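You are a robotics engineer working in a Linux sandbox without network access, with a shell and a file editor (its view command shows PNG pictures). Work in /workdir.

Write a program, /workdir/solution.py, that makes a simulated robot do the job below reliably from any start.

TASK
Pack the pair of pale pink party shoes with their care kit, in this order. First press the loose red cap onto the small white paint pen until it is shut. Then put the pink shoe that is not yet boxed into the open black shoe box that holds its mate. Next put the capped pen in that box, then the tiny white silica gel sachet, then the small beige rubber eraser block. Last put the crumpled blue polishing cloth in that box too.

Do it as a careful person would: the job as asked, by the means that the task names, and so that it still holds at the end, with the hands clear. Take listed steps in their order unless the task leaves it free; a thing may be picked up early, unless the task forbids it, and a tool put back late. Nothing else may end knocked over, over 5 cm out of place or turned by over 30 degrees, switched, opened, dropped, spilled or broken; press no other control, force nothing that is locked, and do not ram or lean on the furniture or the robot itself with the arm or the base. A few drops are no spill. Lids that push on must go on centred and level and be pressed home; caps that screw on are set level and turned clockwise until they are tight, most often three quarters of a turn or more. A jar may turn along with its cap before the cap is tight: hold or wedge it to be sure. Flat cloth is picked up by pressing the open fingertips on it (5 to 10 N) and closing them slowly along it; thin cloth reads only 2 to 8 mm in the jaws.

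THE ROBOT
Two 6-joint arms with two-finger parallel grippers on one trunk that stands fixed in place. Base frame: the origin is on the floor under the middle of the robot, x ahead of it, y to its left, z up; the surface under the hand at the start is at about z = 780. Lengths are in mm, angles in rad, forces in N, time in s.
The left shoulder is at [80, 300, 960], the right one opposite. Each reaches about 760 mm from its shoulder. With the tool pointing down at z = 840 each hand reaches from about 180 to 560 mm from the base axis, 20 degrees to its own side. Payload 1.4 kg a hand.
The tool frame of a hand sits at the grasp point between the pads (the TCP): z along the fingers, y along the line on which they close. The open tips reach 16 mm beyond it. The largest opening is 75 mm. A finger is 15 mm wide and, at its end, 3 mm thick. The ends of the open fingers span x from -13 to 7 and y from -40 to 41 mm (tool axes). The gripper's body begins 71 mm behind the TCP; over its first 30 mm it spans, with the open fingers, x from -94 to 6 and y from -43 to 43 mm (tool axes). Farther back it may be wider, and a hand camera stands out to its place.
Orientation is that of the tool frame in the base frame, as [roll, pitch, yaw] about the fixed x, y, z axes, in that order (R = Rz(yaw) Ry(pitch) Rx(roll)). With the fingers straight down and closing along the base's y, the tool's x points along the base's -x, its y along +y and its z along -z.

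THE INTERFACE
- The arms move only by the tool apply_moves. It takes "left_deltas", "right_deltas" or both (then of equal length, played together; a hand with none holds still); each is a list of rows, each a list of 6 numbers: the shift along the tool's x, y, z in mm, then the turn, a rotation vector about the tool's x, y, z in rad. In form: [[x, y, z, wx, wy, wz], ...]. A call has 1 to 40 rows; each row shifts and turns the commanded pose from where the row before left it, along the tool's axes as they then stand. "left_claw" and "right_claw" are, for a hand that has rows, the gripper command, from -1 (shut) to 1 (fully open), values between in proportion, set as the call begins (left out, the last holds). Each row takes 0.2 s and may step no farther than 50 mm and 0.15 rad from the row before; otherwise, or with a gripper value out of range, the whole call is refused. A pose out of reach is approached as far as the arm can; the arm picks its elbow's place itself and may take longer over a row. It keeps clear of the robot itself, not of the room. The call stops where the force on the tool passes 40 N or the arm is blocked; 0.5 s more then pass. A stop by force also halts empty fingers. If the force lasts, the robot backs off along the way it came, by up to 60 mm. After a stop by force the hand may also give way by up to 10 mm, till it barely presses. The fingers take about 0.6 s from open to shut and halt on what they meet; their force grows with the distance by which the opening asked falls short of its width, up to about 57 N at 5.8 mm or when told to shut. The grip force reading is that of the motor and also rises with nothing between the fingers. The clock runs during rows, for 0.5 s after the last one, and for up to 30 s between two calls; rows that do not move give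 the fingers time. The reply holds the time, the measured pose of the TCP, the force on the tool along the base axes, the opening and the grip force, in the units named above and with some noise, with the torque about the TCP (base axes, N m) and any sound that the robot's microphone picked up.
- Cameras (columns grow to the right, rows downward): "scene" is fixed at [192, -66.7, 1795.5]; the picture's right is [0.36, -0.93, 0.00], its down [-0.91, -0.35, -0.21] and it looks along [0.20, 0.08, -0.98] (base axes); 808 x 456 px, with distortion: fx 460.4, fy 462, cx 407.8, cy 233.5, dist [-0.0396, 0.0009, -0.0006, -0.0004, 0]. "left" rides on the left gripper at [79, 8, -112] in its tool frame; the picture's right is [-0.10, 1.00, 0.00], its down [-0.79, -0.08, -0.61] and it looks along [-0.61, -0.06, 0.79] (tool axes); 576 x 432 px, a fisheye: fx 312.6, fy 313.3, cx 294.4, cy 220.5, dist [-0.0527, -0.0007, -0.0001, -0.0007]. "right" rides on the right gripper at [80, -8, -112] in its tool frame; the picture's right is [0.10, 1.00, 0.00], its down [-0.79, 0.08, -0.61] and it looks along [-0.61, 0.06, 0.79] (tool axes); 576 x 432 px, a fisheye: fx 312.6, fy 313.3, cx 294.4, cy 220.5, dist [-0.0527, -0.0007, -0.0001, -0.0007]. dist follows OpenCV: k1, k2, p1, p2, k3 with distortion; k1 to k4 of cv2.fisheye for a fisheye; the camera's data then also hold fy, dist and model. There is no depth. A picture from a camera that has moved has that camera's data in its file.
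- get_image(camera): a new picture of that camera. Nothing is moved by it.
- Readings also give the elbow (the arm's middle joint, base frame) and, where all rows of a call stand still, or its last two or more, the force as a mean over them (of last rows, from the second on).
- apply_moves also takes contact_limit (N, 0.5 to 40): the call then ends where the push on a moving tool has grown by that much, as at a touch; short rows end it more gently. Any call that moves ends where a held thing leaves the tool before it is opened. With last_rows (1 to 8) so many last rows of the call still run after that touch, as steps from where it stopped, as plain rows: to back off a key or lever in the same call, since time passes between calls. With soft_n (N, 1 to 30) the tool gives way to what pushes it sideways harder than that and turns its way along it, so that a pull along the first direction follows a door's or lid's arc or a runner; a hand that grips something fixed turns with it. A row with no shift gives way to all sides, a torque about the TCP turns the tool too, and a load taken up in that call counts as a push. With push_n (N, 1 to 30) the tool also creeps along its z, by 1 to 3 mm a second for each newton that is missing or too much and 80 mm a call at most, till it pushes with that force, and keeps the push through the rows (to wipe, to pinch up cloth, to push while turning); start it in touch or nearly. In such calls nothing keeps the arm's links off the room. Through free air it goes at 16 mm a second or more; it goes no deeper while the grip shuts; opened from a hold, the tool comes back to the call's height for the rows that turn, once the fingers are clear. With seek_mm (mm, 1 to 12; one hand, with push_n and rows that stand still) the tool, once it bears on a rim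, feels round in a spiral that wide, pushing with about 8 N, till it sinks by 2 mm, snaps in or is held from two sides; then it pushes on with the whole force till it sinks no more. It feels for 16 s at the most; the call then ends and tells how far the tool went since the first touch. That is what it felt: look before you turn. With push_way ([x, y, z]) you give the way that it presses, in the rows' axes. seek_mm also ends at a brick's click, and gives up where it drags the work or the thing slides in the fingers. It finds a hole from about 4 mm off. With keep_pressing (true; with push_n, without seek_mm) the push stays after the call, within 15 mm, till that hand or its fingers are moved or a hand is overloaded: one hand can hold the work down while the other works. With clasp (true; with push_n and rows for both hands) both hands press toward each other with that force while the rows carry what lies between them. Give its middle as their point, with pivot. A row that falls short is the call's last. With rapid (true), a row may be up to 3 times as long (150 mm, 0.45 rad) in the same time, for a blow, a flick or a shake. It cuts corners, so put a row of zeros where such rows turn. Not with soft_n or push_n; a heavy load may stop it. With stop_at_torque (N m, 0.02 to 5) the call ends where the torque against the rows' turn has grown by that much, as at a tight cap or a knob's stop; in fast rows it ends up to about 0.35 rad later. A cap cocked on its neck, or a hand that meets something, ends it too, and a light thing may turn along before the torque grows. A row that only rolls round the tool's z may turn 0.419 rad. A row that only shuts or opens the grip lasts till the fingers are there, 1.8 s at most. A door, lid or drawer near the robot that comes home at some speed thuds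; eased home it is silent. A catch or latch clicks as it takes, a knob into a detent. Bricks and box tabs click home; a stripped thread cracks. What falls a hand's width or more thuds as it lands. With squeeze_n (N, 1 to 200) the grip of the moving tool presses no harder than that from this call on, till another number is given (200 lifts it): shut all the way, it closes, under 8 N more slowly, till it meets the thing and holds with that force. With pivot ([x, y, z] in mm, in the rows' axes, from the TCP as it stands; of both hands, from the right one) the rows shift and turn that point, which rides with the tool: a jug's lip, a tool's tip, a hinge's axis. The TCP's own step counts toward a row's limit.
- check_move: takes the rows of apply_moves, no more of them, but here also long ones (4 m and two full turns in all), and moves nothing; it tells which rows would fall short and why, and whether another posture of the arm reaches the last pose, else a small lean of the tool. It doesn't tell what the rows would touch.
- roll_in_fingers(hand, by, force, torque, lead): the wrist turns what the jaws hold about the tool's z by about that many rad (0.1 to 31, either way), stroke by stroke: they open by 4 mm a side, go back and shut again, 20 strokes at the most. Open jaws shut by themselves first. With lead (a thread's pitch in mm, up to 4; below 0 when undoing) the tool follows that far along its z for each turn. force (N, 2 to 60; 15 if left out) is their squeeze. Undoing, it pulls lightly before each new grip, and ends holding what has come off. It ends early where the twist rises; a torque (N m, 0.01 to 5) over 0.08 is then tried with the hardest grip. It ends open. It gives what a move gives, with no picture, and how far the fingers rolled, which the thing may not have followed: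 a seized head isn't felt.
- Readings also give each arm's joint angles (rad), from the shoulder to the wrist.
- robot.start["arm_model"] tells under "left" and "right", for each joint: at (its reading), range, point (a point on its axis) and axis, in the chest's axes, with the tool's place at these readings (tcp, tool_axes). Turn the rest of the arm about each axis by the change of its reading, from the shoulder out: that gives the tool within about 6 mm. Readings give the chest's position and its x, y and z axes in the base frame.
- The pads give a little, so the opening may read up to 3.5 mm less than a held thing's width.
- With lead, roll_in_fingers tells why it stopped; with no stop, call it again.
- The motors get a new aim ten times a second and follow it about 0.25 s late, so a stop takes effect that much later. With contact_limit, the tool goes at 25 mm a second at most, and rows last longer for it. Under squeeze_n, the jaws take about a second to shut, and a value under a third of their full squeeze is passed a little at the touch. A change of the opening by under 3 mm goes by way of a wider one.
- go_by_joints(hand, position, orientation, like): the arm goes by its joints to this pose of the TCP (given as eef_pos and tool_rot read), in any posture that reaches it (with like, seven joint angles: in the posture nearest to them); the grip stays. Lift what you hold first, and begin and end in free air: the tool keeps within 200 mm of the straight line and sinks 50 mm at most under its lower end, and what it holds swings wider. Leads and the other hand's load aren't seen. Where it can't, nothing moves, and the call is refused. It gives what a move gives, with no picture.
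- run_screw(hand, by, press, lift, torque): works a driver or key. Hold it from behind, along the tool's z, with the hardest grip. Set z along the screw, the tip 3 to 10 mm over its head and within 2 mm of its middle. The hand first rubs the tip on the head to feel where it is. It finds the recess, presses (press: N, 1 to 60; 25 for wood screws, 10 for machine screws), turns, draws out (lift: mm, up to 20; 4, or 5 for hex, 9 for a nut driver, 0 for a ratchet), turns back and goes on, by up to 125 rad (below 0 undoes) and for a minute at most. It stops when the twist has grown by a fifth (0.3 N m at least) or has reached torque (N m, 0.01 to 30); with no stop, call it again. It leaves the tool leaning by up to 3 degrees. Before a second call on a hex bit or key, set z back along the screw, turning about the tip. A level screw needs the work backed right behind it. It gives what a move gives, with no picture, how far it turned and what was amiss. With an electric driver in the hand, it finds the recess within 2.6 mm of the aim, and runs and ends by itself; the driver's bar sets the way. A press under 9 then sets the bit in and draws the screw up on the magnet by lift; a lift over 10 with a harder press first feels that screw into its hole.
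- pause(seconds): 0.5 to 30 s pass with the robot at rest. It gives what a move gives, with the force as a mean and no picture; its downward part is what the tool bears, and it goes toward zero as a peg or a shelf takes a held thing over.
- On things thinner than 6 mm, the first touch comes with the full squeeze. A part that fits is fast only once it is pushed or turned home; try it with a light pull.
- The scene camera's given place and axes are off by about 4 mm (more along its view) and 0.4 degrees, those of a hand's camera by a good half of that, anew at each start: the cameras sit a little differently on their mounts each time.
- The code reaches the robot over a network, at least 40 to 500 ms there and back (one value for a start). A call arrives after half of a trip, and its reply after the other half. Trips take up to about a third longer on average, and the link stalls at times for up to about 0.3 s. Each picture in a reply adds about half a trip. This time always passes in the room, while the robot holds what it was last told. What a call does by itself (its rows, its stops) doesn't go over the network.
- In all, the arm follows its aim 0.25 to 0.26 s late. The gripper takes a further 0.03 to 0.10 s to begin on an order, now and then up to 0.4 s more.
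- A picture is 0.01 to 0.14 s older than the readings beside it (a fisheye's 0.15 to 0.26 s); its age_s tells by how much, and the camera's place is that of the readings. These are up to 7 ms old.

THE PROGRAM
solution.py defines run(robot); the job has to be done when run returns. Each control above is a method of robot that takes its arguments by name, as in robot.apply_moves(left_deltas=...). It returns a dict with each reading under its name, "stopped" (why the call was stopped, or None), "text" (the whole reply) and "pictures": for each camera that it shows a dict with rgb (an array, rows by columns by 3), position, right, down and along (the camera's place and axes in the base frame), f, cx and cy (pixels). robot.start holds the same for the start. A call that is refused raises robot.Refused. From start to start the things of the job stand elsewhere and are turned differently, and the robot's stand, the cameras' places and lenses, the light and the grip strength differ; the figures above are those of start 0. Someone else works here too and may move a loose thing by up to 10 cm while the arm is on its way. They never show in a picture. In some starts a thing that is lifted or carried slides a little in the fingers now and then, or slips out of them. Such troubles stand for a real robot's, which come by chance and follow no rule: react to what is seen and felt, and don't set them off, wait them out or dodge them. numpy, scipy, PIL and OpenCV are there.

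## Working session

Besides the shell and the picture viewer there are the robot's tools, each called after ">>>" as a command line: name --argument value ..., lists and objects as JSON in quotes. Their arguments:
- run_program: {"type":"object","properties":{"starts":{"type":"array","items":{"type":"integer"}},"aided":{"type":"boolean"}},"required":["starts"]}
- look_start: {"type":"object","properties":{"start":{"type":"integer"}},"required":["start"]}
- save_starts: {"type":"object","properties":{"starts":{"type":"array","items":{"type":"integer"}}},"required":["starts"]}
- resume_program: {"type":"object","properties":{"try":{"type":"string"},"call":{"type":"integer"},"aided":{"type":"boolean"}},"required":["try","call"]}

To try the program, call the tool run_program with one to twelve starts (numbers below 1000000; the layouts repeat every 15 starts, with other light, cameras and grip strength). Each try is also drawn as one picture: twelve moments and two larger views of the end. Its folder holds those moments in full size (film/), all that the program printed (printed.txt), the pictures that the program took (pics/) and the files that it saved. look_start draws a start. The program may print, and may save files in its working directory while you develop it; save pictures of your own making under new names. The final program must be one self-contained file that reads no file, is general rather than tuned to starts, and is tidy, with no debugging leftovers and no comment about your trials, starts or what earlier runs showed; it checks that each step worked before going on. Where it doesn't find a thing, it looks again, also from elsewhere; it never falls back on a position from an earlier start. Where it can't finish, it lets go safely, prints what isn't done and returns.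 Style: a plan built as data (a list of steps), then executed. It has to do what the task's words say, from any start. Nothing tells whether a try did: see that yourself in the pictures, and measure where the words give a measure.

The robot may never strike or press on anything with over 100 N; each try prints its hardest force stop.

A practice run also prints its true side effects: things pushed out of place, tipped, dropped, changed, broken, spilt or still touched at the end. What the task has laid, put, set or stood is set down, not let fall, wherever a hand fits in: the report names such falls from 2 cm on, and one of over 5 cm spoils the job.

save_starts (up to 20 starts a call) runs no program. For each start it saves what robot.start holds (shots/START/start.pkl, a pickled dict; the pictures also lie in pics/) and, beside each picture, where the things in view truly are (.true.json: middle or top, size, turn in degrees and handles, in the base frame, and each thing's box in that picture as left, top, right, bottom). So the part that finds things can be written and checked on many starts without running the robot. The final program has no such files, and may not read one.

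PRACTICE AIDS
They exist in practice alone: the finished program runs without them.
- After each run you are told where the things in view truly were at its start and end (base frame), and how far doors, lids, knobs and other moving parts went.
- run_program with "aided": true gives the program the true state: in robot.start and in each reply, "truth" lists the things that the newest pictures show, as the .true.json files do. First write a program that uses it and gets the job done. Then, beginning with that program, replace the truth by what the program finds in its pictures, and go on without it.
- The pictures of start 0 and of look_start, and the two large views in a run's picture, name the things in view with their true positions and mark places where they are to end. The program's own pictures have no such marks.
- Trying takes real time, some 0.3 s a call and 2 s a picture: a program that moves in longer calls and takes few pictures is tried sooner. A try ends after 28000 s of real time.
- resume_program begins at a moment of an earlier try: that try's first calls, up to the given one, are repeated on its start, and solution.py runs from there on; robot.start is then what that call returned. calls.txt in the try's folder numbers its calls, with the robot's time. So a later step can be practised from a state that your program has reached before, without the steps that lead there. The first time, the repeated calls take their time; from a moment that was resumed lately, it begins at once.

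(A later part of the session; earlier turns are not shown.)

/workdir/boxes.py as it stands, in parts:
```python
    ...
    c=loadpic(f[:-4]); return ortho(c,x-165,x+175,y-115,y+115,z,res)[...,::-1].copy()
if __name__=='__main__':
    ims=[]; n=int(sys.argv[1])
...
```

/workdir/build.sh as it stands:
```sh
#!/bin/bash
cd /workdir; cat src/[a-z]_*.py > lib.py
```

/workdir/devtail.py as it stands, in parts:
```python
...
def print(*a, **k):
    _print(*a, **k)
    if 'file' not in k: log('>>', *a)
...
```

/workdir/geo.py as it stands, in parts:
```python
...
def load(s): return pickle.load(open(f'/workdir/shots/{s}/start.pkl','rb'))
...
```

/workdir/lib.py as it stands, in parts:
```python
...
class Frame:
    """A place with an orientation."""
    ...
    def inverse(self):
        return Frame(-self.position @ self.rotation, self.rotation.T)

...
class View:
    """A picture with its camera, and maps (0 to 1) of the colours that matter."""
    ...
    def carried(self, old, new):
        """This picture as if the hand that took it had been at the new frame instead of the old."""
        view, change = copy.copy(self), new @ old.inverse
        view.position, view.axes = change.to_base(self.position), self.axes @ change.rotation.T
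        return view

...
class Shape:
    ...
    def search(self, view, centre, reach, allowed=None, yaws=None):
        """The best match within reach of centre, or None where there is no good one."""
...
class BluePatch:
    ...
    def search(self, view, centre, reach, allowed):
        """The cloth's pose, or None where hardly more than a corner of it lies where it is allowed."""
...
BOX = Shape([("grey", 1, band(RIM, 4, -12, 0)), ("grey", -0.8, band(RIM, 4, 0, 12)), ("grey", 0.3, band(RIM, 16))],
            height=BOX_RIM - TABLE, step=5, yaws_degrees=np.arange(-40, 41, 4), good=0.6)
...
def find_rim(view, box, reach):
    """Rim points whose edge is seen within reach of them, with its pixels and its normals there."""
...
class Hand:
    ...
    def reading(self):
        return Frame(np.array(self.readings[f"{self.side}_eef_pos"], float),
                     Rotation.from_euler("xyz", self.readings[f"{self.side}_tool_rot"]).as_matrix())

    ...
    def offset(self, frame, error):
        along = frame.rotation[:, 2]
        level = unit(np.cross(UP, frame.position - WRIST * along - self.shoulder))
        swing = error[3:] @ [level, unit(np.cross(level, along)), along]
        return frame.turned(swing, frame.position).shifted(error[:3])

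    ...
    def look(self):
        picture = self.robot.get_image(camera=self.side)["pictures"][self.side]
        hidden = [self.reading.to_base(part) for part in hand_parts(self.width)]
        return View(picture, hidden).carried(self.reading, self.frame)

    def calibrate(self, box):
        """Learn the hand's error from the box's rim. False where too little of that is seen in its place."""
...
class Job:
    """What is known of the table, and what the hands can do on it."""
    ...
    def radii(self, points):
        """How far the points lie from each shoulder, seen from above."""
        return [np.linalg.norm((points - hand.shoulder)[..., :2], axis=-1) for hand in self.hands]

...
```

```bash
cd /workdir; cat src/a_head.py src/f_plan.py; cat runs/050_start4512/printed.txt; sed -n 170,260p runs/050_start4512/calls.txt | cut -c1-150; ls runs/050_start4512
```

```text
"""Cap the paint pen, then pack the loose shoe and its care kit into the open shoe box.

Lengths are in mm, angles in rad unless a name says degrees, all in the base frame.
The scene camera tells roughly where a thing is. Each hand then closes in on it with its own
camera, since the fingers lie some millimetres and degrees from where they are read.
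"""
import contextlib
import copy
import heapq
from dataclasses import dataclass, replace
from functools import cache, cached_property
from itertools import product

import cv2
import numpy as np
from scipy.optimize import least_squares, minimize
from scipy.spatial.transform import Rotation

TABLE = 780.0
BOX_FLOOR, BOX_RIM = 783.0, 864.0
BOX_INNER = np.array([139.5, 83.0])  # half length, half width
BOX_WALL = 4.0
TIP = 16.0  # how far the fingertips reach beyond the grasp point
WRIST = 185.0  # how far the wrist lies behind it
CAMERA = np.array([80.0, 0.0, -112.0])  # about where a hand's camera rides, in the tool frame
UP = np.array([0.0, 0.0, 1.0])
DOWN = np.diag([-1.0, 1.0, -1.0])  # fingers down, camera toward the robot


class Trouble(Exception):
    """A step did not work out; it may be tried again."""


class Unseen(Trouble):
    """A thing is not to be seen where it was looked for."""


# ---------------------------------------------------------------- geometry

def unit(v):
    return np.asarray(v, float) / np.linalg.norm(v)


def ramp(x, low, high):
    return np.clip((x - low) / (high - low), 0, 1)


def wrap(angle):
    return (angle + np.pi) % (2 * np.pi) - np.pi


def turn(vector):
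    """The matrix of a rotation vector."""
    return cv2.Rodrigues(np.asarray(vector, float))[0]


def turn_vector(matrix):
    return Rotation.from_matrix(matrix).as_rotvec()


def yawed(angle):
    return turn([0, 0, angle])


def pointing_down(yaw, lean_degrees=0.0, bank_degrees=0.0):
    """A tool orientation whose fingers lean away from its camera and bank about its x."""
    return yawed(yaw) @ turn([0, -np.radians(lean_degrees), 0]) @ turn([np.radians(bank_degrees), 0, 0]) @ DOWN


def at_height(point, z):
    return np.array([point[0], point[1], z], float)


def block(xs, ys, zs):
    return np.array(list(product(xs, ys, zs)), float)


@dataclass(frozen=True)
class Frame:
    """A place with an orientation."""
    position: np.ndarray
    rotation: np.ndarray

    def __matmul__(self, other):
        return Frame(self.to_base(other.position), self.rotation @ other.rotation)

    @property
    def inverse(self):
        return Frame(-self.position @ self.rotation, self.rotation.T)

    def to_base(self, points):
        return np.asarray(points, float) @ self.rotation.T + self.position

    def shifted(self, by):
        return Frame(self.position + by, self.rotation)

    def turned(self, vector, pivot):
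        change = turn(vector)
        return Frame(pivot + change @ (self.position - pivot), change @ self.rotation)


def straight(first, last, step=30.0):
    """The frames on a straight way, without the first."""
    shift, swing = last.position - first.position, turn_vector(first.rotation.T @ last.rotation)
    count = int(max(np.linalg.norm(shift) / step, np.linalg.norm(swing) / 0.12)) + 1
    return [Frame(first.position + shift * part, first.rotation @ turn(swing * part))
            for part in np.arange(1, count + 1) / count]


@dataclass
class Pose:
    """Where a thing lies on the table, and how well it matched the picture."""
    x: float
    y: float
    yaw: float = 0.0
    score: float = 0.0
    rise: float = 0.0  # how far above the table it seems to be to the hand that saw it

    @property
    def xy(self):
        return np.array([self.x, self.y])

    @property
    def frame(self):
        return Frame(at_height(self.xy, TABLE + self.rise), yawed(self.yaw))

    def to_base(self, points):
        return self.frame.to_base(points)

    def from_base(self, points):
        return self.frame.inverse.to_base(points)

    def distance(self, other):
        return float(np.linalg.norm(self.xy - other.xy))



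# ---------------------------------------------------------------- the things

@dataclass(frozen=True)
class Grip:
    """One way to take a thing."""
    turn: float  # degrees of the hand's yaw against the thing's
    lean: float  # degrees
    width: tuple  # what the fingers read with the thing between them
    cost: float = 0.0
    back: float = 0.0  # how far the hand stands back to see all of the thing
    play: float = 24.0  # how much wider the fingers open
    ahead: float = 0.0  # how much farther than usual the thing sticks out toward the camera
    asides: tuple = (0,)  # shifts along the thing's y at which the fingers try in turn to get past it
    spare: bool = False  # good only for laying the thing down elsewhere

    @property
    def opening(self):
        return min(self.width[1] + self.play, 75)


@dataclass(frozen=True, eq=False)
class Thing:
    name: str
    shape: object
    solid: list  # stations (along, half width, height)
    grips: list
    spot: tuple = (0, 0, 0)  # the point of it that comes between the fingers
    pad: tuple = (0, 0, 10)  # and where, in the tool frame
    flat: bool = True  # the fingertips go down till they touch the table
    looks: tuple = (70, 30)  # heights over the grasp at which the hand looks
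    carry: float = Hand.CRUISE
    room: float = 12.0  # the least distance of the grasp point from the box's walls
    reach: float = 620.0  # how far from a shoulder it is looked for

    def grasp(self, pose, grip):
        rotation = pointing_down(pose.yaw + np.radians(grip.turn), grip.lean)
        position = pose.to_base(self.spot) - rotation @ np.add(self.pad, [grip.ahead, 0, 0])
        tips = (finger_corners(0, 1) @ rotation.T)[:, 2].min()
        return Frame(at_height(position, max(position[2], TABLE + pose.rise - tips)), rotation)


def grips(turns, leans, width, cost=0.0, **fields):
    """Grips at all these turns and leans, wide open or less so; the first lean is the best."""
    return [Grip(turn_, lean, width, cost + 0.25 * (abs(lean - leans[0]) + 24 - play), play=play, **fields)
            for turn_, lean, play in product(turns, leans, (24, 12))]


LEANS = (14, 6, 22, 30, 38)
SHOE_SOLID = [(-124, 18, 114), (-105, 30, 98), (-85, 32, 82), (-50, 32, 52), (-20, 32, 33),
              (5, 36, 22), (25, 37, 36), (45, 35, 44), (90, 19, 32), (124, 3, 16)]

OPEN_PEN = Thing("pen", PEN, [(-46, 7, 13), (46, 7, 13)],
                 grips([180], (0, 10), (8, 15)) + grips([0, 180], LEANS, (8, 15), 60, spare=True))
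CAP = Thing("cap", STANDING_CAP, oblong(14, 14, 32),
            [Grip(turn_, 25, (9, 17), abs(turn_ - 80) / 10) for turn_ in range(-20, 101, 20)],
            spot=(0, 0, 26.5), pad=(-2, 0, 8), flat=False, looks=(70, 26))
FALLEN_CAP = Thing("cap", LYING_CAP, oblong(32, 14, 14),
                   grips([180], (0, 10), (9, 17), ahead=2) + grips([0, 180], LEANS, (9, 17), 20, spare=True)
                   + grips([90, 270], LEANS, (26, 35), 30, spare=True))
LOOSE_SHOE = Thing("shoe", SHOE, SHOE_SOLID,
                   [Grip(0, lean, (46, 69), cost, asides=(0, 5, -5)) for lean, cost in ((10, 0), (20, 5))]
                   + [Grip(180, 28, (46, 69), back=120, asides=(2.5, 7, -3))],
                   spot=(-72, 3, 60), pad=(0, 0, 0), flat=False, looks=(105,), reach=540,
                   carry=1070)  # so high that it clears the box even if its toe swings down
SHUT_PEN = Thing("capped pen", CAPPED_PEN, [(-46, 7, 13), (57, 7, 14)], grips([0, 180], LEANS, (8, 15)),
                 spot=(4, 0, 0))
GEL_SACHET = Thing("sachet", SACHET, oblong(46, 23, 4),
                   grips([0, 180], LEANS, (15, 27)) + grips([90, 270], LEANS, (36, 50), 10), pad=(1, 0, 15))
RUBBER = Thing("eraser", ERASER, oblong(56, 40, 16),
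               grips([0, 180], LEANS, (34, 45)) + grips([90, 270], LEANS, (50, 61), 6), pad=(0, 0, 8))
BLUE_CLOTH = Thing("cloth", CLOTH, oblong(40, 40, 20), grips([0, 15, -15, 30], (20, 26, 32, 37, 41, 45), (0.8, 45)),
                   pad=(0, 0, 12), looks=(70,), carry=1030, room=70, reach=800)


# ---------------------------------------------------------------- the room to move in

class Terrain:
    """A map of the known things' heights, and of where unknown things stand."""

    CELL, CENTRE, REACH = 4, np.array([450.0, 0.0]), 640
    CLUTTER_TOP = 960.0

    def __init__(self, view, box, solids):
        self.plane = grid(self.CENTRE, self.REACH, self.CELL, TABLE)
        outside = (abs(box.from_base(self.plane)[..., :2]) - BOX_INNER).max(-1)
        self.heights = np.select([outside < -1, outside < 8], [BOX_FLOOR + 4, BOX_RIM], TABLE).astype(np.float32)
        for frame, stations in solids:
            points = frame.to_base(band(stations, 2))
            np.maximum.at(self.heights.ravel(), self.cells(points), points[:, 2])
        self.widened = {margin: cv2.dilate(self.heights, self.disc(margin)).ravel() for margin in (0, 4, 8, 12, 16)}
        self.bare = (view.sample(1 - view.covered, self.plane) > 0.5) & (self.heights == TABLE)
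        beyond_rim = (abs(box.from_base(view.cast(self.plane, BOX_RIM))[..., :2]) - BOX_INNER).max(-1)
        covered = ((view.sample(view.covered - view.blue, self.plane) > 0.5)
                   & (np.minimum(outside, beyond_rim) > 14) & (self.plane[..., 0] > box.x - 100))
        self.clutter = cv2.blur(cv2.morphologyEx(covered.astype(np.float32), cv2.MORPH_OPEN, self.disc(28)), (7, 7))

    def disc(self, radius):
        return cv2.getStructuringElement(cv2.MORPH_ELLIPSE, (2 * (radius // self.CELL) + 1,) * 2)

    def steps(self, offsets):
        """Offsets as steps in the flattened map."""
        return np.rint(offsets[..., :2] / self.CELL).astype(int) @ [len(self.plane), 1]

    def cells(self, points):
        return self.steps(points - self.plane[0, 0])

    def hidden_share(self, camera, points):
        """How much of the points the known things hide from a camera."""
        rays = np.linspace(points, np.broadcast_to(camera, points.shape), 40)[3:]
        return (self.widened[0][self.cells(rays)] > rays[..., 2]).any(0).mean()

    def crowding(self, frame, grip):
        """How badly a hand at this frame would get in among other things, as its fingers open and shut."""
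        points = frame.to_base(np.vstack([hand_points(grip.opening), hand_points(grip.width[0])]))
        cells, z = self.cells(points), points[:, 2]
        sunk = {margin: np.maximum(self.widened[margin][cells] - z, 0) for margin in (0, 4, 12)}
        risk = (self.clutter.ravel()[cells] * np.maximum(self.CLUTTER_TOP - z, 0)).mean()
        return 40 * sunk[0].mean() + 2 * sunk[4].max() + 0.4 * sunk[12].max() + 3 * risk

    def grip_cost(self, thing, pose, grip):
        """The less, the farther the hand keeps from everything else and the better it sees the thing."""
        grasp = thing.grasp(pose, grip)
        hidden = self.hidden_share(grasp.to_base(CAMERA) + thing.looks[-1] * UP, pose.to_base(band(thing.solid, 6)))
        return grip.cost + self.crowding(grasp, grip) + 40 * hidden

    def choose_grip(self, hands, thing, pose, tried):
        """The best hand and grip within reach. The first hand is preferred, and so are grips not yet tried."""
        options = [(self.grip_cost(thing, pose, grip) + 8 * tried.count((thing, grip.turn)) + 50 * rank, hand, grip)
                   for (rank, hand), grip in product(enumerate(hands), thing.grips)]
        for _, hand, grip in sorted(options, key=lambda option: option[0]):
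            if all(hand.reaches(thing.grasp(pose, grip).shifted(height * UP)) for height in (0, thing.looks[-1])):
                return hand, grip
        raise Trouble(f"the {thing.name} is out of reach")

    def choose_lay(self, hand, taker):
        """A pose on the bare table for the hand's load, in which the taker can take it by a proper grip."""
        load, options = hand.load, []
        room = cv2.distanceTransform(self.bare.astype(np.uint8), cv2.DIST_L2, 5).ravel() * self.CELL
        spots = self.plane[::5, ::5].reshape(-1, 3)
        radii = np.maximum(*(np.linalg.norm(spots - at_height(h.shoulder, TABLE), axis=1) for h in (hand, taker)))
        for spot, yaw in product(spots[(radii < 540) & (room[self.cells(spots)] > 24)], range(0, 360, 20)):
            pose = Pose(*spot[:2], np.radians(yaw))
            free = min(room[self.cells(pose.to_base(band(load.thing.solid, 6)))].min(), 60)
            laying = pose.frame @ load.frame.inverse
            cost = self.crowding(laying, load.grip) - 0.5 * free + 0.02 * np.linalg.norm(spot - hand.frame.position)
            options += [(cost + self.grip_cost(load.thing, pose, grip), pose, laying, load.thing.grasp(pose, grip))
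                        for grip in load.thing.grips if free > 12 and not grip.spare]
        for _, pose, laying, taking in sorted(options, key=lambda option: option[0]):
            beyond = 12 * unit(at_height(taking.position - taker.shoulder, 0))
            if hand.reaches(laying, 0.2) and taker.reaches(taking.shifted(beyond + 30 * UP), 0.25):
                return pose
        raise Trouble(f"there is no room to lay the {load.thing.name} down")

    def choose_spot(self, hand, box):
        """The tool's frame within reach at which its load comes to rest low in the box, with the least fall."""
        load = hand.load
        half = BOX_INNER - load.thing.room
        spots = box.to_base(block(*(np.linspace(-h, h, int(h / 3) + 1) for h in half), (0,)))
        cells, radii = self.cells(spots), np.linalg.norm((spots - hand.shoulder)[:, :2], axis=1)
        underside = load.frame.to_base(band(load.thing.solid, 5) * [1, 1, 0])
        points = hand_points(hand.width + 10)
        tips, body = np.vstack([points[points[:, 2] > -20], underside]), points[points[:, 2] <= -20]

        def resting(margin, offsets):
            offsets = offsets[offsets[:, 2] < 125].astype(np.float32)
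            return (self.widened[margin][cells[:, None] + self.steps(offsets)] - offsets[:, 2]).max(1)

        heading = np.arctan2(box.y - hand.shoulder[1], box.x - hand.shoulder[0])
        options, queue = [], []
        for yaw, tilt, bank in product(np.radians(range(-105, 106, 15)), (0, -12, 12, 24), (0, -15, 15)):
            rotation = pointing_down(heading + yaw, load.grip.lean + tilt, bank)
            heights = np.maximum(resting(4, tips @ rotation.T), resting(8, body @ rotation.T))
            at_worst = np.maximum(heights, resting(16, body @ rotation.T))
            fall = at_worst - resting(0, underside @ rotation.T)
            costs = heights + 0.8 * fall + 0.3 * np.hypot(tilt, bank) + 1.5 * abs(yaw) + 0.02 * radii
            heapq.heappush(queue, (costs.min(), len(options)))
            options.append((rotation, heights, costs))
        while queue[0][0] < np.inf:
            index = queue[0][1]
            rotation, heights, costs = options[index]
            best = costs.argmin()
            frame = Frame(at_height(spots[best], heights[best]), rotation)
            if hand.reaches(frame) and hand.reaches(Frame(at_height(spots[best], BOX_RIM + 45), rotation), 0.05):
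                return frame
            costs[radii > radii[best] - 8] = np.inf
            heapq.heapreplace(queue, (costs.min(), index))
        raise Trouble(f"the box is out of the {hand.side} hand's reach")
press the cap onto the pen: the fingers did not shut on the cap, but at 0.0 mm
Done: press the cap onto the pen
Done: put the shoe into the box
Done: put the pen into the box
Done: put the sachet into the box
put the eraser into the box: the left hand does not see the box where it was
put the eraser into the box: the left hand does not see the box where it was
put the eraser into the box: the left hand does not see the box where it was
put the eraser into the box: the left hand does not see the box where it was
put the eraser into the box: the left hand does not see the box where it was
put the eraser into the box: the left hand does not see the box where it was
Not done: put the eraser into the box; put the cloth into the box
170 406.7 s apply_moves
171 411.4 s apply_moves
172 411.7 s get_image
173 418.1 s apply_moves
174 418.5 s get_image
175 420.8 s apply_moves
176 421.2 s get_image
177 423.1 s apply_moves
178 424.4 s apply_moves
179 425.6 s apply_moves
180 430.4 s apply_moves
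181 430.7 s get_image
182 437.0 s apply_moves
183 437.3 s get_image
184 439.6 s apply_moves
185 440.0 s get_image
186 441.9 s apply_moves
187 443.1 s apply_moves
188 444.4 s apply_moves
189 449.1 s apply_moves
190 449.5 s get_image
191 455.9 s apply_moves
192 456.2 s get_image
193 458.7 s apply_moves
194 459.0 s get_image
195 461.0 s apply_moves
196 462.3 s apply_moves
197 463.5 s apply_moves
198 468.2 s apply_moves
199 468.6 s get_image
200 475.1 s apply_moves
201 475.5 s get_image
202 477.8 s apply_moves
203 478.1 s get_image
204 480.0 s apply_moves
205 481.3 s apply_moves
206 482.6 s apply_moves
207 487.3 s apply_moves
208 487.6 s get_image
209 494.0 s apply_moves
210 494.4 s get_image
211 496.7 s apply_moves
212 497.1 s get_image
213 499.1 s apply_moves
214 500.4 s apply_moves
215 501.7 s apply_moves
216 506.4 s apply_moves
217 506.8 s get_image
218 510.9 s apply_moves
219 512.1 s apply_moves
220 513.4 s apply_moves
221 517.9 s apply_moves
222 520.1 s apply_moves
223 521.9 s apply_moves
224 524.2 s apply_moves
225 528.5 s apply_moves
calls.txt
film
film.png
pics
printed.txt
solution.py
```

```bash
cd /workdir; ls runs/050_start4512/pics | grep png | tr '\n' ' '; echo; cat runs/050_start4512/pics/200_left.json; echo; sed -n 1,80p src/d_arm.py; cat /tmp/gc.py | head -40
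```

```text
000_left.png 000_right.png 000_scene.png 009_scene.png 012_right.png 016_right.png 018_right.png 031_scene.png 035_right.png 038_right.png 047_left.png 051_left.png 054_left.png 070_left.png 071_right.png 073_left.png 074_right.png 077_left.png 078_right.png 096_scene.png 100_right.png 108_right.png 111_right.png 122_scene.png 125_left.png 128_left.png 137_left.png 139_left.png 146_left.png 158_scene.png 161_left.png 163_left.png 173_left.png 175_left.png 184_scene.png 187_left.png 189_left.png 200_left.png 202_left.png 208_scene.png 210_left.png 212_left.png 217_scene.png 219_left.png 221_left.png 226_scene.png 228_left.png 230_left.png 235_scene.png 237_left.png 239_left.png 244_scene.png 246_left.png 248_left.png 253_scene.png 
{"position": [284.7, 112.2, 1056.8], "right": [0.1583, 0.9874, -0.002], "down": [0.7434, -0.1178, 0.6585], "along": [0.6499, -0.1058, -0.7526], "f": 312.6, "cx": 294.4, "cy": 220.5, "fy": 313.3, "dist": [-0.0527, -0.0007, -0.0001, -0.0007], "model": "fisheye", "age_s": 0.192}

# ---------------------------------------------------------------- the arms

def finger_corners(opening, sign):
    """The corners of one finger's sections (z, rear x, thickness), in the tool frame."""
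    sections = ((TIP, -9, 3), (-14, -24, 8), (-35, -42, 18), (-50, -57, 25), (-59, -76, 26), (-65, -95, 26))
    return np.array([(x, sign * (opening / 2 + y), z)
                     for z, rear, thickness in sections for x in (rear, 6) for y in (0, thickness)])


def hand_parts(opening):
    """The convex pieces of a hand that its own camera sees."""
    fronts = [finger_corners(opening, sign).clip([-50, -99, -99]) for sign in (1, -1)]
    return fronts + [block((-60, 12), np.linspace(-1, 1, 5) * max(opening / 2 + 27, 46), (-66, -150))]


@cache
def hand_points(opening):
    """Points close together on the underside of a hand with its camera, in the tool frame."""
    parts = [block(np.linspace(-94, 6, 9), np.linspace(-43, 43, 8), (-71,)),
             block((-88, -44, 0), (-38, 0, 38), (-105, -150, -190)),
             block(np.linspace(45, 102, 5), np.linspace(-25, 25, 5), (-94, -132))]
    for sign in (1, -1):
        corners = finger_corners(opening, sign)
        edges = np.vstack(np.linspace(corners[:-4], corners[4:], 4))
        parts += [edges, (edges[1::4] + edges[3::4]) / 2]
    return np.vstack(parts)


class Chain:
    """The kinematics of one arm's six moving joints."""

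    JOINTS = [0, 1, 3, 4, 5, 6]
    STIFFNESS = np.array([80.0, 80, 80, 10, 10, 10])  # N m per rad

    def __init__(self, start, side):
        model = start["arm_model"][side]
        chest, origin = np.array(start["chest axes"]).T, np.array(start["chest position"])
        self.rest = np.array(model["at"])[self.JOINTS]
        self.low, self.high = np.array(model["range"])[self.JOINTS].T
        self.low[2] = max(self.low[2], 0.45)  # the elbow stays up, short of the stretched arm
        self.points = np.array(model["point"])[self.JOINTS] @ chest.T + origin
        self.axes = np.array([unit(chest @ axis) for axis in np.array(model["axis"])[self.JOINTS]])
        self.tool = Frame(chest @ model["tcp"] + origin,
                          Rotation.from_matrix(chest @ np.array(model["tool_axes"]).T).as_matrix())

    def links(self, angles):
        """The tool's frame, and the point and axis of each joint."""
        rotation, shift, points, axes = np.eye(3), np.zeros(3), [], []
        for point, axis, change in zip(self.points, self.axes, angles - self.rest):
            points.append(rotation @ point + shift)
            axes.append(rotation @ axis)
            step = turn(axes[-1] * change)
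            rotation, shift = step @ rotation, step @ (shift - points[-1]) + points[-1]
        return Frame(shift, rotation) @ self.tool, np.array(points), np.array(axes)

    def frame(self, angles):
        return self.links(angles)[0]

    def solve(self, goal):
        """The joint angles for a frame of the tool, or None where it is out of reach."""
        angles = self.rest
        last = np.inf
        for round_ in range(30):
            tool, points, axes = self.links(angles)
            swing = cv2.Rodrigues(goal.rotation @ tool.rotation.T)[0].ravel()
            error = np.r_[goal.position - tool.position, 200 * swing]
            size = np.linalg.norm(error)
            if size < 0.05:
                return angles
            if round_ > 5 and size > 0.97 * last:
                break
            last = size
            jacobian = np.vstack([np.cross(axes, tool.position - points).T, 200 * axes.T])
            step = np.linalg.solve(jacobian.T @ jacobian + 25 * np.eye(6), jacobian.T @ error)
            angles = np.clip(angles + step * min(1, 0.6 / abs(step).max()), self.low, self.high)
        return None

    def reaches(self, goal, margin=0.08):
        """Whether the tool gets there with the joints that far from their limits."""
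import sys, json, glob, pickle
sys.path.insert(0,'/workdir')
from lib import *
from PIL import Image
np.set_printoptions(precision=2,suppress=True,linewidth=200)
def pic(path):
    d=json.load(open(path[:-4]+'.json')); d['rgb']=np.array(Image.open(path).convert('RGB')); return d
class Rb:
    start=pickle.load(open('/workdir/shots/0/start.pkl','rb'))
    def get_image(s,camera): return dict(pictures=dict(scene=s.p))
Job.park=lambda s,h:None
seen=set()
for d in sorted(glob.glob('runs/*/pics'),reverse=True):
    st=int(d.split('start')[1].split('/')[0]); fs=glob.glob(d+'/008_scene.png')
    if st in seen or not fs or st%15 not in (2,5,9,14,3): continue
    seen.add(st); r=Rb(); r.p=pic(fs[0]); j=Job(r); j.loose={GEL_SACHET,RUBBER}; j.survey(); p=j.places[GEL_SACHET]; t=j.terrain('sachet',True); o=[]
    print(j.left.shoulder) if st==9 else 0
    for low in (0.45,0.45):
        j.left.chain.low[2]=low; h,g=t.choose_grip([j.left],GEL_SACHET,p,[]); f=GEL_SACHET.grasp(p,g)
        o.append('turn %d lean %d play %d cost %.0f elbow %.2f'%(g.turn,g.lean,g.play,t.grip_cost(GEL_SACHET,p,g),h.chain.solve(f.shifted(30*UP))[2]))
    print(st%15,st,o if o[0]!=o[1] else o[0])
```

```bash
cd /workdir; cat > /tmp/cal.py <<'EOF'
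import sys, json, glob, pickle
sys.path.insert(0,'/workdir')
from lib import *
from PIL import Image, ImageDraw
np.set_printoptions(precision=3,suppress=True,linewidth=200)
def pic(path):
    d=json.load(open(path[:-4]+'.json')); d['rgb']=np.array(Image.open(path).convert('RGB')); return d
def camframe(p):
    R=np.array([p['right'],p['down'],p['along']]).T
    return Frame(np.array(p['position']),Rotation.from_matrix(R).as_matrix())
class Rb:
    start=pickle.load(open('/workdir/shots/0/start.pkl','rb'))
    def get_image(s,camera): return dict(pictures={camera:s.p})
def setup(d):
    r=Rb(); j=Job(r)
    mounts={h.side:h.reading.inverse@camframe(pic(f'{d}/000_{h.side}.png')) for h in j.hands}
    mounts={h.side:h.reading.inverse@camframe(r.start['pictures'][h.side]) for h in j.hands}
    return r,j,mounts
def put(r,h,mounts,p,width):
    f=camframe(p)@mounts[h.side].inverse
    h.readings[f'{h.side}_eef_pos']=f.position; h.readings[f'{h.side}_tool_rot']=Rotation.from_matrix(f.rotation).as_euler('xyz')
    h.readings[f'{h.side}_gripper_width']=width; r.p=p
def scene(j,path):
    v=View(pic(path)); return BOX.search(v,j.TABLE_MIDDLE,300,lambda points: np.maximum(*j.radii(points))<680)
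if __name__=='__main__':
    d='runs/050_start4512/pics'
    r,j,m=setup(d); h=j.left
    for n,w in [('122_scene',0),('125_left',75),('137_left',12),('139_left',12),('146_left',12),('158_scene',0),('161_left',75),('173_left',22),('175_left',22),('184_scene',0),('200_left',40),('202_left',40),('208_scene',0),('210_left',40),('212_left',40)]:
        if 'scene' in n: box=scene(j,f'{d}/{n}.png'); print(n,box); continue
        put(r,h,m,pic(f'{d}/{n}.png'),w)
        v=h.look(); pts=[len(find_rim(v,box,k)[0]) for k in (30,10,6)]
        print(n,h.reading.position,pts,h.calibrate(box),h.error)
EOF
python3 /tmp/cal.py
```

```text
122_scene Pose(x=np.float64(396.875), y=np.float64(-65.625), yaw=np.float64(-0.03779249683162256), score=0.9005537033081055, rise=0.0)
125_left [348.044 118.792 867.739] [31, 24, 21] True [ 1.041  2.719 -0.198  0.074  0.077 -0.038]
137_left [364.022 100.161 945.975] [83, 81, 70] False [ 1.041  2.719 -0.198  0.074  0.077 -0.038]
139_left [410.879 -36.458 948.676] [81, 47, 14] False [ 1.041  2.719 -0.198  0.074  0.077 -0.038]
146_left [502.209 -82.714 946.979] [52, 7, 7] False [ 1.041  2.719 -0.198  0.074  0.077 -0.038]
158_scene Pose(x=np.float64(396.875), y=np.float64(-65.0), yaw=np.float64(-0.039716438026113465), score=0.8805859088897705, rise=0.0)
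161_left [480.225 278.484 867.621] [2, 0, 0] False [ 1.041  2.719 -0.198  0.074  0.077 -0.038]
173_left [369.932 106.346 941.403] [82, 80, 71] False [ 1.041  2.719 -0.198  0.074  0.077 -0.038]
175_left [515.222 -63.042 950.079] [36, 23, 16] False [ 1.041  2.719 -0.198  0.074  0.077 -0.038]
184_scene Pose(x=np.float64(397.5), y=np.float64(-65.0), yaw=np.float64(-0.03779249683162256), score=0.8518770337104797, rise=0.0)
200_left [371.191  98.115 949.251] [81, 79, 73] False [ 1.041  2.719 -0.198  0.074  0.077 -0.038]
202_left [325.268  43.76  950.991] [70, 66, 53] False [ 1.041  2.719 -0.198  0.074  0.077 -0.038]
208_scene Pose(x=np.float64(397.5), y=np.float64(-65.0), yaw=np.float64(-0.04226883200161691), score=0.8505246043205261, rise=0.0)
210_left [368.743  95.979 955.674] [81, 79, 73] False [ 1.041  2.719 -0.198  0.074  0.077 -0.038]
212_left [326.18   43.024 949.655] [71, 67, 54] False [ 1.041  2.719 -0.198  0.074  0.077 -0.038]
```

```bash
cd /workdir; cat > /tmp/cal2.py <<'EOF'
import sys; sys.path.insert(0,'/tmp')
from cal import *
def dbg(self, box):
    view, frame, reading, error = self.look(), self.frame, self.reading, self.error
    doubt = self.LATER_DOUBT if self.calibrated else self.FIRST_DOUBT
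    def seen_with(error): return view.carried(frame, self.offset(reading, error))
    o=[]
    for reach in (30, 20, 10, 6, 6):
        points, pixels, normals = find_rim(seen_with(error), box, reach)
        if len(points) < 25: print('   few',o,len(points)); return False
        fit = least_squares(lambda error: np.r_[((seen_with(error).pixels(points) - pixels) * normals).sum(1), 2 * (error - self.error) / doubt], error, loss="cauchy", f_scale=max(reach / 6, 1.5), x_scale=doubt)
        error = fit.x; o.append((len(points),int((abs(fit.fun[:-6]) < 1.5).sum())))
    print('  ',o,'fit',error,'change/doubt',(error-self.error)/doubt)
    if (abs(fit.fun[:-6]) < 1.5).sum() < 25 or (abs(error - self.error) > 3 * doubt).any(): return False
    self.error, self.calibrated = error, True
    return True
if __name__=='__main__':
    d='runs/050_start4512/pics'
    r,j,m=setup(d); h=j.left
    for n,w in [('031_scene',0),('047_left',75),('122_scene',0),('137_left',12),('139_left',12),('146_left',12),('158_scene',0),('173_left',22),('175_left',22),('184_scene',0),('200_left',40),('202_left',40),('208_scene',0),('210_left',40),('212_left',40)]:
        if 'scene' in n: box=scene(j,f'{d}/{n}.png'); print(n,box); continue
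        put(r,h,m,pic(f'{d}/{n}.png'),w)
        print(n,h.reading.position); print('  ',dbg(h,box),h.error)
EOF
python3 /tmp/cal2.py
```

```text
031_scene Pose(x=np.float64(396.875), y=np.float64(-65.625), yaw=np.float64(-0.040992635013865186), score=0.9967652559280396, rise=0.0)
047_left [345.178 105.099 956.248]
   [(67, 67), (66, 65), (66, 64), (66, 64), (66, 64)] fit [-16.02    1.173   0.297   0.043   0.04   -0.071] change/doubt [-2.002  0.147  0.049  0.866  0.802 -1.413]
   True [-16.02    1.173   0.297   0.043   0.04   -0.071]
122_scene Pose(x=np.float64(396.875), y=np.float64(-65.625), yaw=np.float64(-0.03779249683162256), score=0.9005537033081055, rise=0.0)
137_left [364.022 100.161 945.975]
   [(83, 80), (84, 82), (82, 82), (82, 82), (82, 82)] fit [-18.07   -0.706   0.827   0.049   0.037  -0.069] change/doubt [-0.513 -0.47   0.177  0.264 -0.144  0.105]
   True [-18.07   -0.706   0.827   0.049   0.037  -0.069]
139_left [410.879 -36.458 948.676]
   [(79, 70), (84, 79), (83, 81), (81, 81), (81, 81)] fit [-14.198  11.728  -3.972   0.059   0.021  -0.073] change/doubt [ 0.968  3.109 -1.6    0.535 -0.81  -0.198]
   False [-18.07   -0.706   0.827   0.049   0.037  -0.069]
146_left [502.209 -82.714 946.979]
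   [(42, 36), (53, 45), (53, 48), (53, 47), (53, 47)] fit [-16.147   9.554 -10.456   0.053   0.036  -0.059] change/doubt [ 0.481  2.565 -3.761  0.24  -0.077  0.493]
   False [-18.07   -0.706   0.827   0.049   0.037  -0.069]
158_scene Pose(x=np.float64(396.875), y=np.float64(-65.0), yaw=np.float64(-0.039716438026113465), score=0.8805859088897705, rise=0.0)
173_left [369.932 106.346 941.403]
   [(81, 78), (83, 81), (81, 81), (81, 81), (81, 81)] fit [-17.654   0.742   1.207   0.05    0.035  -0.072] change/doubt [ 0.104  0.362  0.127  0.086 -0.114 -0.16 ]
   True [-17.654   0.742   1.207   0.05    0.035  -0.072]
175_left [515.222 -63.042 950.079]
   [(41, 36), (43, 38), (42, 38), (41, 37), (41, 37)] fit [-19.132   5.264  -8.537   0.063   0.031  -0.063] change/doubt [-0.369  1.13  -3.248  0.622 -0.216  0.42 ]
   False [-17.654   0.742   1.207   0.05    0.035  -0.072]
184_scene Pose(x=np.float64(397.5), y=np.float64(-65.0), yaw=np.float64(-0.03779249683162256), score=0.8518770337104797, rise=0.0)
200_left [371.191  98.115 949.251]
   [(80, 76), (78, 76), (78, 76), (78, 76), (78, 76)] fit [-17.631   1.022   1.705   0.051   0.038  -0.075] change/doubt [ 0.006  0.07   0.166  0.032  0.13  -0.168]
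   True [-17.631   1.022   1.705   0.051   0.038  -0.075]
202_left [325.268  43.76  950.991]
   [(71, 67), (71, 67), (69, 67), (69, 67), (69, 67)] fit [-16.016   4.749   1.776   0.055   0.036  -0.075] change/doubt [ 0.404  0.932  0.024  0.212 -0.092 -0.001]
   True [-16.016   4.749   1.776   0.055   0.036  -0.075]
208_scene Pose(x=np.float64(397.5), y=np.float64(-65.0), yaw=np.float64(-0.04226883200161691), score=0.8505246043205261, rise=0.0)
210_left [368.743  95.979 955.674]
   [(83, 76), (79, 79), (79, 79), (79, 79), (79, 79)] fit [-16.368   1.224   2.31    0.053   0.037  -0.066] change/doubt [-0.088 -0.881  0.178 -0.13   0.074  0.449]
   True [-16.368   1.224   2.31    0.053   0.037  -0.066]
212_left [326.18   43.024 949.655]
   [(71, 66), (71, 67), (69, 67), (69, 67), (69, 67)] fit [-15.393   5.193   2.112   0.055   0.034  -0.07 ] change/doubt [ 0.244  0.992 -0.066  0.138 -0.184 -0.192]
   True [-15.393   5.193   2.112   0.055   0.034  -0.07 ]
```

>>> save_starts --starts '[4512,4513]'

```text
shots/4512: start.pkl, pics/000_scene.true.json, pics/000_right.true.json, pics/000_left.true.json
shots/4513: start.pkl, pics/000_scene.true.json, pics/000_right.true.json, pics/000_left.true.json
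```

```bash
cd /workdir; ls runs/050_start4513/pics | grep png | tr '\n' ' '; cat runs/050_start4513/printed.txt
```

```text
000_left.png 000_right.png 000_scene.png 008_scene.png 011_right.png 015_right.png 017_right.png 026_left.png 030_left.png 033_left.png 049_left.png 050_right.png 053_left.png 054_right.png 056_left.png 057_right.png 060_left.png 061_right.png 080_scene.png 084_right.png 093_right.png 095_right.png 107_scene.png 111_left.png 113_left.png 123_left.png 126_left.png 138_scene.png 141_left.png 143_left.png 152_left.png 155_left.png 166_scene.png 169_left.png 171_left.png 182_left.png 184_left.png 189_scene.png 191_left.png 193_left.png 204_scene.png 207_right.png 216_right.png 218_right.png 230_scene.png Done: press the cap onto the pen
Done: put the shoe into the box
Done: put the pen into the box
Done: put the sachet into the box
put the eraser into the box: the left hand does not see the box where it was
Done: put the eraser into the box
Done: put the cloth into the box
```

```bash
cd /workdir; cat > /tmp/cal3.py <<'EOF'
import sys; sys.path.insert(0,'/tmp')
from cal2 import *
for st,seq in ((4512,[('031_scene',0),('047_left',75),('122_scene',0),('137_left',12),('139_left',12),('146_left',12),('158_scene',0),('173_left',22),('175_left',22),('184_scene',0),('200_left',40),('202_left',40),('208_scene',0),('210_left',40),('212_left',40)]),
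   (4513,[('008_scene',0),('026_left',75),('107_scene',0),('123_left',12),('126_left',12),('138_scene',0),('152_left',22),('155_left',22),('166_scene',0),('182_left',40),('184_left',40),('189_scene',0),('191_left',40),('193_left',40)])):
    Rb.start=pickle.load(open(f'shots/{st}/start.pkl','rb'))
    d=f'runs/050_start{st}/pics'
    r,j,m=setup(d); h=j.left
    for n,w in seq:
        if 'scene' in n: box=scene(j,f'{d}/{n}.png'); print(n,box); continue
        put(r,h,m,pic(f'{d}/{n}.png'),w)
        print(n,h.reading.position); print('  ',dbg(h,box),h.error)
EOF
python3 /tmp/cal3.py
```

```text
031_scene Pose(x=np.float64(396.875), y=np.float64(-65.625), yaw=np.float64(-0.040992635013865186), score=0.9967652559280396, rise=0.0)
047_left [343.152 105.025 956.372]
   [(66, 66), (65, 64), (65, 64), (65, 64), (65, 64)] fit [-15.669   0.849   0.302   0.044   0.041  -0.069] change/doubt [-1.959  0.106  0.05   0.877  0.812 -1.377]
   True [-15.669   0.849   0.302   0.044   0.041  -0.069]
122_scene Pose(x=np.float64(396.875), y=np.float64(-65.625), yaw=np.float64(-0.03779249683162256), score=0.9005537033081055, rise=0.0)
137_left [361.993 100.225 945.965]
   [(81, 78), (80, 77), (78, 77), (78, 77), (78, 77)] fit [-17.623  -0.881   0.433   0.049   0.04   -0.067] change/doubt [-0.488 -0.433  0.044  0.261 -0.041  0.113]
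   True [-17.623  -0.881   0.433   0.049   0.04   -0.067]
139_left [411.011 -34.467 948.3  ]
   [(79, 69), (82, 77), (81, 78), (80, 80), (80, 80)] fit [-14.492  11.692  -3.895   0.059   0.02   -0.072] change/doubt [ 0.783  3.143 -1.443  0.515 -0.979 -0.281]
   False [-17.623  -0.881   0.433   0.049   0.04   -0.067]
146_left [502.353 -80.841 946.207]
   [(46, 40), (52, 46), (52, 46), (51, 46), (51, 45)] fit [-15.951   9.729 -10.743   0.055   0.038  -0.059] change/doubt [ 0.418  2.652 -3.725  0.28  -0.104  0.377]
   False [-17.623  -0.881   0.433   0.049   0.04   -0.067]
158_scene Pose(x=np.float64(396.875), y=np.float64(-65.0), yaw=np.float64(-0.039716438026113465), score=0.8805859088897705, rise=0.0)
173_left [367.903 106.415 941.394]
   [(77, 73), (78, 75), (77, 75), (77, 75), (77, 75)] fit [-17.453   0.441   0.484   0.05    0.037  -0.071] change/doubt [ 0.042  0.331  0.017  0.023 -0.115 -0.199]
   True [-17.453   0.441   0.484   0.05    0.037  -0.071]
175_left [513.442 -63.405 949.171]
   [(41, 36), (43, 38), (42, 37), (41, 37), (41, 37)] fit [-19.276   5.386  -8.432   0.061   0.032  -0.063] change/doubt [-0.456  1.236 -2.972  0.574 -0.267  0.371]
   True [-19.276   5.386  -8.432   0.061   0.032  -0.063]
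184_scene Pose(x=np.float64(397.5), y=np.float64(-65.0), yaw=np.float64(-0.03779249683162256), score=0.8518770337104797, rise=0.0)
200_left [369.161  98.168 949.255]
   [(78, 67), (78, 73), (77, 75), (78, 75), (78, 76)] fit [-17.096   0.752   3.642   0.055   0.033  -0.073] change/doubt [ 0.545 -1.159  4.025 -0.29   0.069 -0.504]
   False [-19.276   5.386  -8.432   0.061   0.032  -0.063]
202_left [323.239  43.82  950.994]
   [(65, 62), (68, 66), (69, 68), (69, 67), (69, 67)] fit [-15.866   4.576   2.568   0.057   0.034  -0.074] change/doubt [ 0.852 -0.203  3.667 -0.199  0.118 -0.564]
   False [-19.276   5.386  -8.432   0.061   0.032  -0.063]
208_scene Pose(x=np.float64(397.5), y=np.float64(-65.0), yaw=np.float64(-0.04226883200161691), score=0.8505246043205261, rise=0.0)
210_left [366.713  96.038 955.655]
   [(78, 64), (78, 75), (77, 77), (77, 77), (77, 77)] fit [-16.19    1.062   2.794   0.054   0.037  -0.065] change/doubt [ 0.772 -1.081  3.742 -0.364  0.232 -0.105]
   False [-19.276   5.386  -8.432   0.061   0.032  -0.063]
212_left [324.15   43.076 949.661]
   [(64, 61), (69, 66), (68, 67), (68, 67), (68, 67)] fit [-15.314   5.088   2.337   0.056   0.034  -0.07 ] change/doubt [ 0.991 -0.075  3.59  -0.268  0.095 -0.335]
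   False [-19.276   5.386  -8.432   0.061   0.032  -0.063]
008_scene Pose(x=np.float64(410.625), y=np.float64(-51.875), yaw=np.float64(-0.03202067324815072), score=1.0588486194610596, rise=0.0)
026_left [358.542 115.921 958.009]
   [(37, 34), (40, 40), (41, 40), (39, 38), (62, 62)] fit [ 1.206 15.258 -1.378  0.053 -0.02   0.059] change/doubt [ 0.151  1.907 -0.23   1.051 -0.402  1.182]
   True [ 1.206 15.258 -1.378  0.053 -0.02   0.059]
107_scene Pose(x=np.float64(409.375), y=np.float64(-50.0), yaw=np.float64(-0.04226883200161691), score=0.9569450616836548, rise=0.0)
123_left [358.263 102.561 947.005]
   [(76, 72), (79, 76), (78, 76), (78, 77), (78, 76)] fit [-0.227 14.88  -1.485  0.055 -0.024  0.065] change/doubt [-0.358 -0.094 -0.036  0.127 -0.217  0.319]
   True [-0.227 14.88  -1.485  0.055 -0.024  0.065]
126_left [400.223 -25.001 949.194]
   [(72, 59), (73, 65), (69, 65), (69, 67), (69, 66)] fit [ 2.203 18.139 -1.118  0.045 -0.067  0.055] change/doubt [ 0.607  0.815  0.122 -0.495 -2.126 -0.548]
   True [ 2.203 18.139 -1.118  0.045 -0.067  0.055]
138_scene Pose(x=np.float64(409.375), y=np.float64(-50.625), yaw=np.float64(-0.040992635013865186), score=0.9465689063072205, rise=0.0)
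152_left [360.431  98.218 947.4  ]
   [(80, 73), (77, 74), (74, 73), (74, 73), (74, 73)] fit [-0.252 15.283 -0.745  0.054 -0.029  0.061] change/doubt [-0.614 -0.714  0.124  0.458  1.889  0.33 ]
   True [-0.252 15.283 -0.745  0.054 -0.029  0.061]
155_left [506.407 -74.28  947.417]
   [(39, 33), (42, 33), (42, 33), (41, 35), (40, 35)] fit [-6.461 17.216 -8.757  0.067 -0.045  0.062] change/doubt [-1.552  0.483 -2.671  0.618 -0.791  0.041]
   True [-6.461 17.216 -8.757  0.067 -0.045  0.062]
166_scene Pose(x=np.float64(412.5), y=np.float64(-51.25), yaw=np.float64(-0.04226883200161691), score=0.9457535147666931, rise=0.0)
182_left [369.81   99.903 954.401]
   [(78, 65), (78, 72), (74, 72), (74, 72), (75, 73)] fit [-0.449 15.767 -0.025  0.059 -0.027  0.058] change/doubt [ 1.503 -0.362  2.911 -0.394  0.905 -0.191]
   True [-0.449 15.767 -0.025  0.059 -0.027  0.058]
184_left [324.718  46.632 950.317]
   [(66, 64), (70, 66), (70, 66), (68, 66), (68, 66)] fit [ 1.825 19.676  0.369  0.056 -0.03   0.055] change/doubt [ 0.568  0.977  0.131 -0.155 -0.163 -0.131]
   True [ 1.825 19.676  0.369  0.056 -0.03   0.055]
189_scene Pose(x=np.float64(412.5), y=np.float64(-51.25), yaw=np.float64(-0.04226883200161691), score=0.9427139759063721, rise=0.0)
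191_left [369.036 101.938 954.867]
   [(78, 74), (73, 71), (72, 71), (72, 71), (72, 71)] fit [-0.923 15.67   0.195  0.059 -0.029  0.06 ] change/doubt [-0.687 -1.001 -0.058  0.167  0.037  0.225]
   True [-0.923 15.67   0.195  0.059 -0.029  0.06 ]
193_left [498.946 -73.529 946.353]
   few [(31, 23), (25, 15)] 24
   False [-0.923 15.67   0.195  0.059 -0.029  0.06 ]
```

```bash
cd /workdir; cat mk.sh; cat devtail.py 2>/dev/null | head -80; grep -h -i "calib" runs/04[0-9]*/printed.txt | head -20; ls runs | tr '\n' ' ' | tail -c 1500
```

```text
#!/bin/bash
cd /workdir; ./build.sh; cat lib.py devtail.py > solution.py; [ -n "$1" ] && echo "$1" >> solution.py; python3 -m py_compile solution.py


# ======== development logging
np.set_printoptions(precision=1, suppress=True, linewidth=220)
import time as _time; _T0 = _time.time()
_LOG = open('log.txt', 'w', buffering=1); _S = dict(t=0, n=0, truth={}, pic='')
def log(*a): print('%4d %5.1f' % (_S['n'], _S['t']), *a, file=_LOG)
_NAMES = {'paint pen': 'pen', 'pen cap': 'cap', 'right party shoe': 'shoe', 'left party shoe': 'mate', 'silica gel sachet': 'sachet', 'crepe eraser': 'eraser', 'polishing cloth': 'cloth', 'open shoe box': 'box'}
class _Proxy:
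    def __init__(s, r): s.r = r; s.start = r.start; s.Refused = r.Refused; s.note(r.start)
    def note(s, r):
        _S['t'] = r.get('t', _S['t'])
        for t in r.get('truth', []):
            k = _NAMES.get(t['name'])
            if k:
                v = np.array(list(t.get('centre', t.get('top'))) + [t.get('yaw', 0), t.get('tilt', 0)], float); o = _S['truth'].get(k)
                if o is None or abs(v - o).max() > 2.5: _S['truth'][k] = v; log('      T', k, v.astype(int), (np.array(t['corners']).astype(int).tolist(), t.get('top_z')) if k == 'cloth' else '')
    def __getattr__(s, name):
        def call(**a):
            if _time.time() - _T0 > 4300: log('WATCHDOG'); raise RuntimeError('watchdog')
            r = getattr(s.r, name)(**a); _S['n'] += 1; s.note(r)
            ex = [l for l in r['text'].split('\n') if l and not l.strip().startswith(('left', 'right', 'chest', 't:', 'truth', 'stops so'))]
            if r['stopped'] or (ex and name != 'get_image'): log('   !!', name, r['stopped'], str(ex)[:400])
            return r
        return call
def _ang(R): return Rotation.from_matrix(R @ DOWN.T).as_euler('ZYX', degrees=True) * [1, -1, 1]
def _fp(p): return None if p is None else '(%.0f %.0f %.0fd s%.2f)' % (p.x, p.y, np.degrees(p.yaw), p.score)
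def _wrap(cls, name, say):
    f = getattr(cls, name)
    def g(*a, **k):
        r = f(*a, **k); log(name, *say(r, *a, **k)); return r
    setattr(cls, name, g)
def _hs(h): return (h.side[0], h.frame.position, 'lag', h.reading.position - h.aim.position, np.degrees(turn_vector(h.reading.rotation @ h.aim.rotation.T)), 'w', h.width)
_wrap(Hand, 'move', lambda r, h, *a, **k: _hs(h)); _wrap(Hand, 'place', lambda r, h, *a, **k: _hs(h)); _wrap(Hand, 'set_fingers', lambda r, h, *a, **k: _hs(h))
_wrap(Hand, 'sink', lambda r, h, *a: (r,)); _wrap(Hand, 'touch_down', lambda r, h, g: ('above goal %.1f' % (h.frame.position[2] - g.position[2]),)); _wrap(Hand, 'travel', lambda r, h, *a, **k: _hs(h))
_wrap(Hand, 'calibrate', lambda r, h, b: (h.side[0], r, h.frame.position, h.error[:3], np.degrees(h.error[3:])))
_wrap(Shape, 'confirm', lambda r, s, v, p: (_fp(p), '->', _fp(r)))
_wrap(RedCylinder, 'confirm', lambda r, s, v, p: (_fp(r), r and 'rise %.1f' % r.rise)); _wrap(Terrain, 'choose_lay', lambda r, *a: (_fp(r),))
_wrap(Job, 'survey', lambda r, j: (_fp(j.box), [_fp(p) for p in j.shoes], {t.name: _fp(p) for t, p in j.places.items()}))
_wrap(Terrain, 'choose_grip', lambda g, s, h, t, p, *a: (t.name, g[0].side, 'cost %.0f' % s.grip_cost(t, p, g[1]), g[1]))
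_wrap(Terrain, 'choose_spot', lambda f, s, h, b: (b.from_base(f.position), _ang(f.rotation)))
def _mf(c): g, a, s = c.misfit(); return 'gap %.1f aside %.1f swing %.1f' % (g, np.linalg.norm(a), np.degrees(np.linalg.norm(s))), 'shift', c.shift, 'nib', c.nib
_wrap(Capping, 'gauge', lambda r, c, *a: (r, *_mf(c))); _wrap(Capping, 'bear', lambda r, c, *a: (*_mf(c)[:1], 'F', np.linalg.norm([r['left_force'], r['right_force']], axis=1))); _wrap(Capping, 'slide_on', lambda r, c: (r, *_mf(c))); _wrap(Capping, 'press', lambda r, c: (r, *_mf(c)))
_release = Job.release
def _rel(j, h):
    if DEVLOOK: h.look()
    log('release', h.load.thing.name, (h.frame @ h.load.frame).position); _release(j, h)
    if DEVLOOK: h.look()
Job.release = _rel
_print = print
def print(*a, **k):
    _print(*a, **k)
    if 'file' not in k: log('>>', *a)
import pickle
_vinit = View.__init__
def _vi(s, picture, hidden=()): _vinit(s, picture, hidden); s._raw = picture
View.__init__ = _vi
def _named(): return {k: v for k, v in globals().items() if isinstance(v, (Thing, Shape))} | {'FD': Hand.FIRST_DOUBT}
def _save(job):
    ids = {id(v): k for k, v in _named().items()}
    class P(pickle.Pickler):
        def persistent_id(s, o):
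            if isinstance(o, _Proxy): return 'robot'
            if isinstance(o, View): return ('view', o._raw)
            if isinstance(o, (Job, Hand, Chain, Frame, Pose, Load, Grip)): return ('obj', type(o).__name__, id(o), None if id(o) in seen else seen.add(id(o)) or vars(o))
            return ids.get(id(o))
    seen = set(); job.left.readings.pop('pictures', None)
    with open('ck%03d.pkl' % _S['n'], 'wb') as f: P(f).dump(job)
def _load(path, robot):
    objs = {}
    class U(pickle.Unpickler):
        def persistent_load(s, p):
            if p == 'robot': return robot
            if isinstance(p, str): return _named()[p]
            if p[0] == 'view': return View(p[1])
            o = objs.setdefault(p[2], object.__new__(globals()[p[1]]))
            if p[3] is not None: vars(o).update(p[3])
            return o
    job = U(open(path, 'rb')).load(); job.loose = set(job.loose)
    for h in job.hands: vars(h).setdefault('calibrated', vars(h).get('doubt') is not Hand.FIRST_DOUBT)
5_start1 016_start0 016_start1 016_start2 016_start3 017_start2 017_start4 017_start5 017_start6 017_start7 018_start2 019_start2 020_start10 020_start11 020_start12 020_start13 020_start14 020_start15 020_start16 020_start17 020_start18 020_start21 020_start8 020_start9 021_start22 021_start23 021_start24 021_start25 021_start26 021_start27 021_start28 021_start29 021_start30 021_start31 021_start32 021_start36 022_start33 022_start34 022_start35 022_start37 022_start38 022_start39 022_start40 022_start41 022_start42 022_start43 022_start44 022_start47 023_start39 024_start39 025_start39 026_start39 027_start27 028_start27 029_start45 029_start46 029_start48 029_start49 029_start50 029_start51 029_start52 029_start53 029_start54 029_start55 029_start57 029_start69 030_start51 031_start51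 032_start51 033_start51 034_start54 035_start51 036_start51 037_start51 038_start51 039_start51 040_start51 041_start51 042_start54 043_start51 044_start51 045_start51 046_start1500 046_start1504 046_start1506 046_start1509 046_start1519 046_start1521 046_start1524 046_start1536 046_start1539 046_start1551 046_start1566 046_start1581 047_start1536 048_start3000 048_start3001 048_start3002 048_start3003 048_start3004 048_start3005 048_start3006 048_start3007 048_start3008 048_start3009 048_start3010 048_start3011 049_start3009 050_start4512 050_start4513 050_start4514 050_start4515 050_start4516 050_start4517 050_start4518 050_start4519 050_start4520 050_start4521 050_start4524 050_start4526 
```

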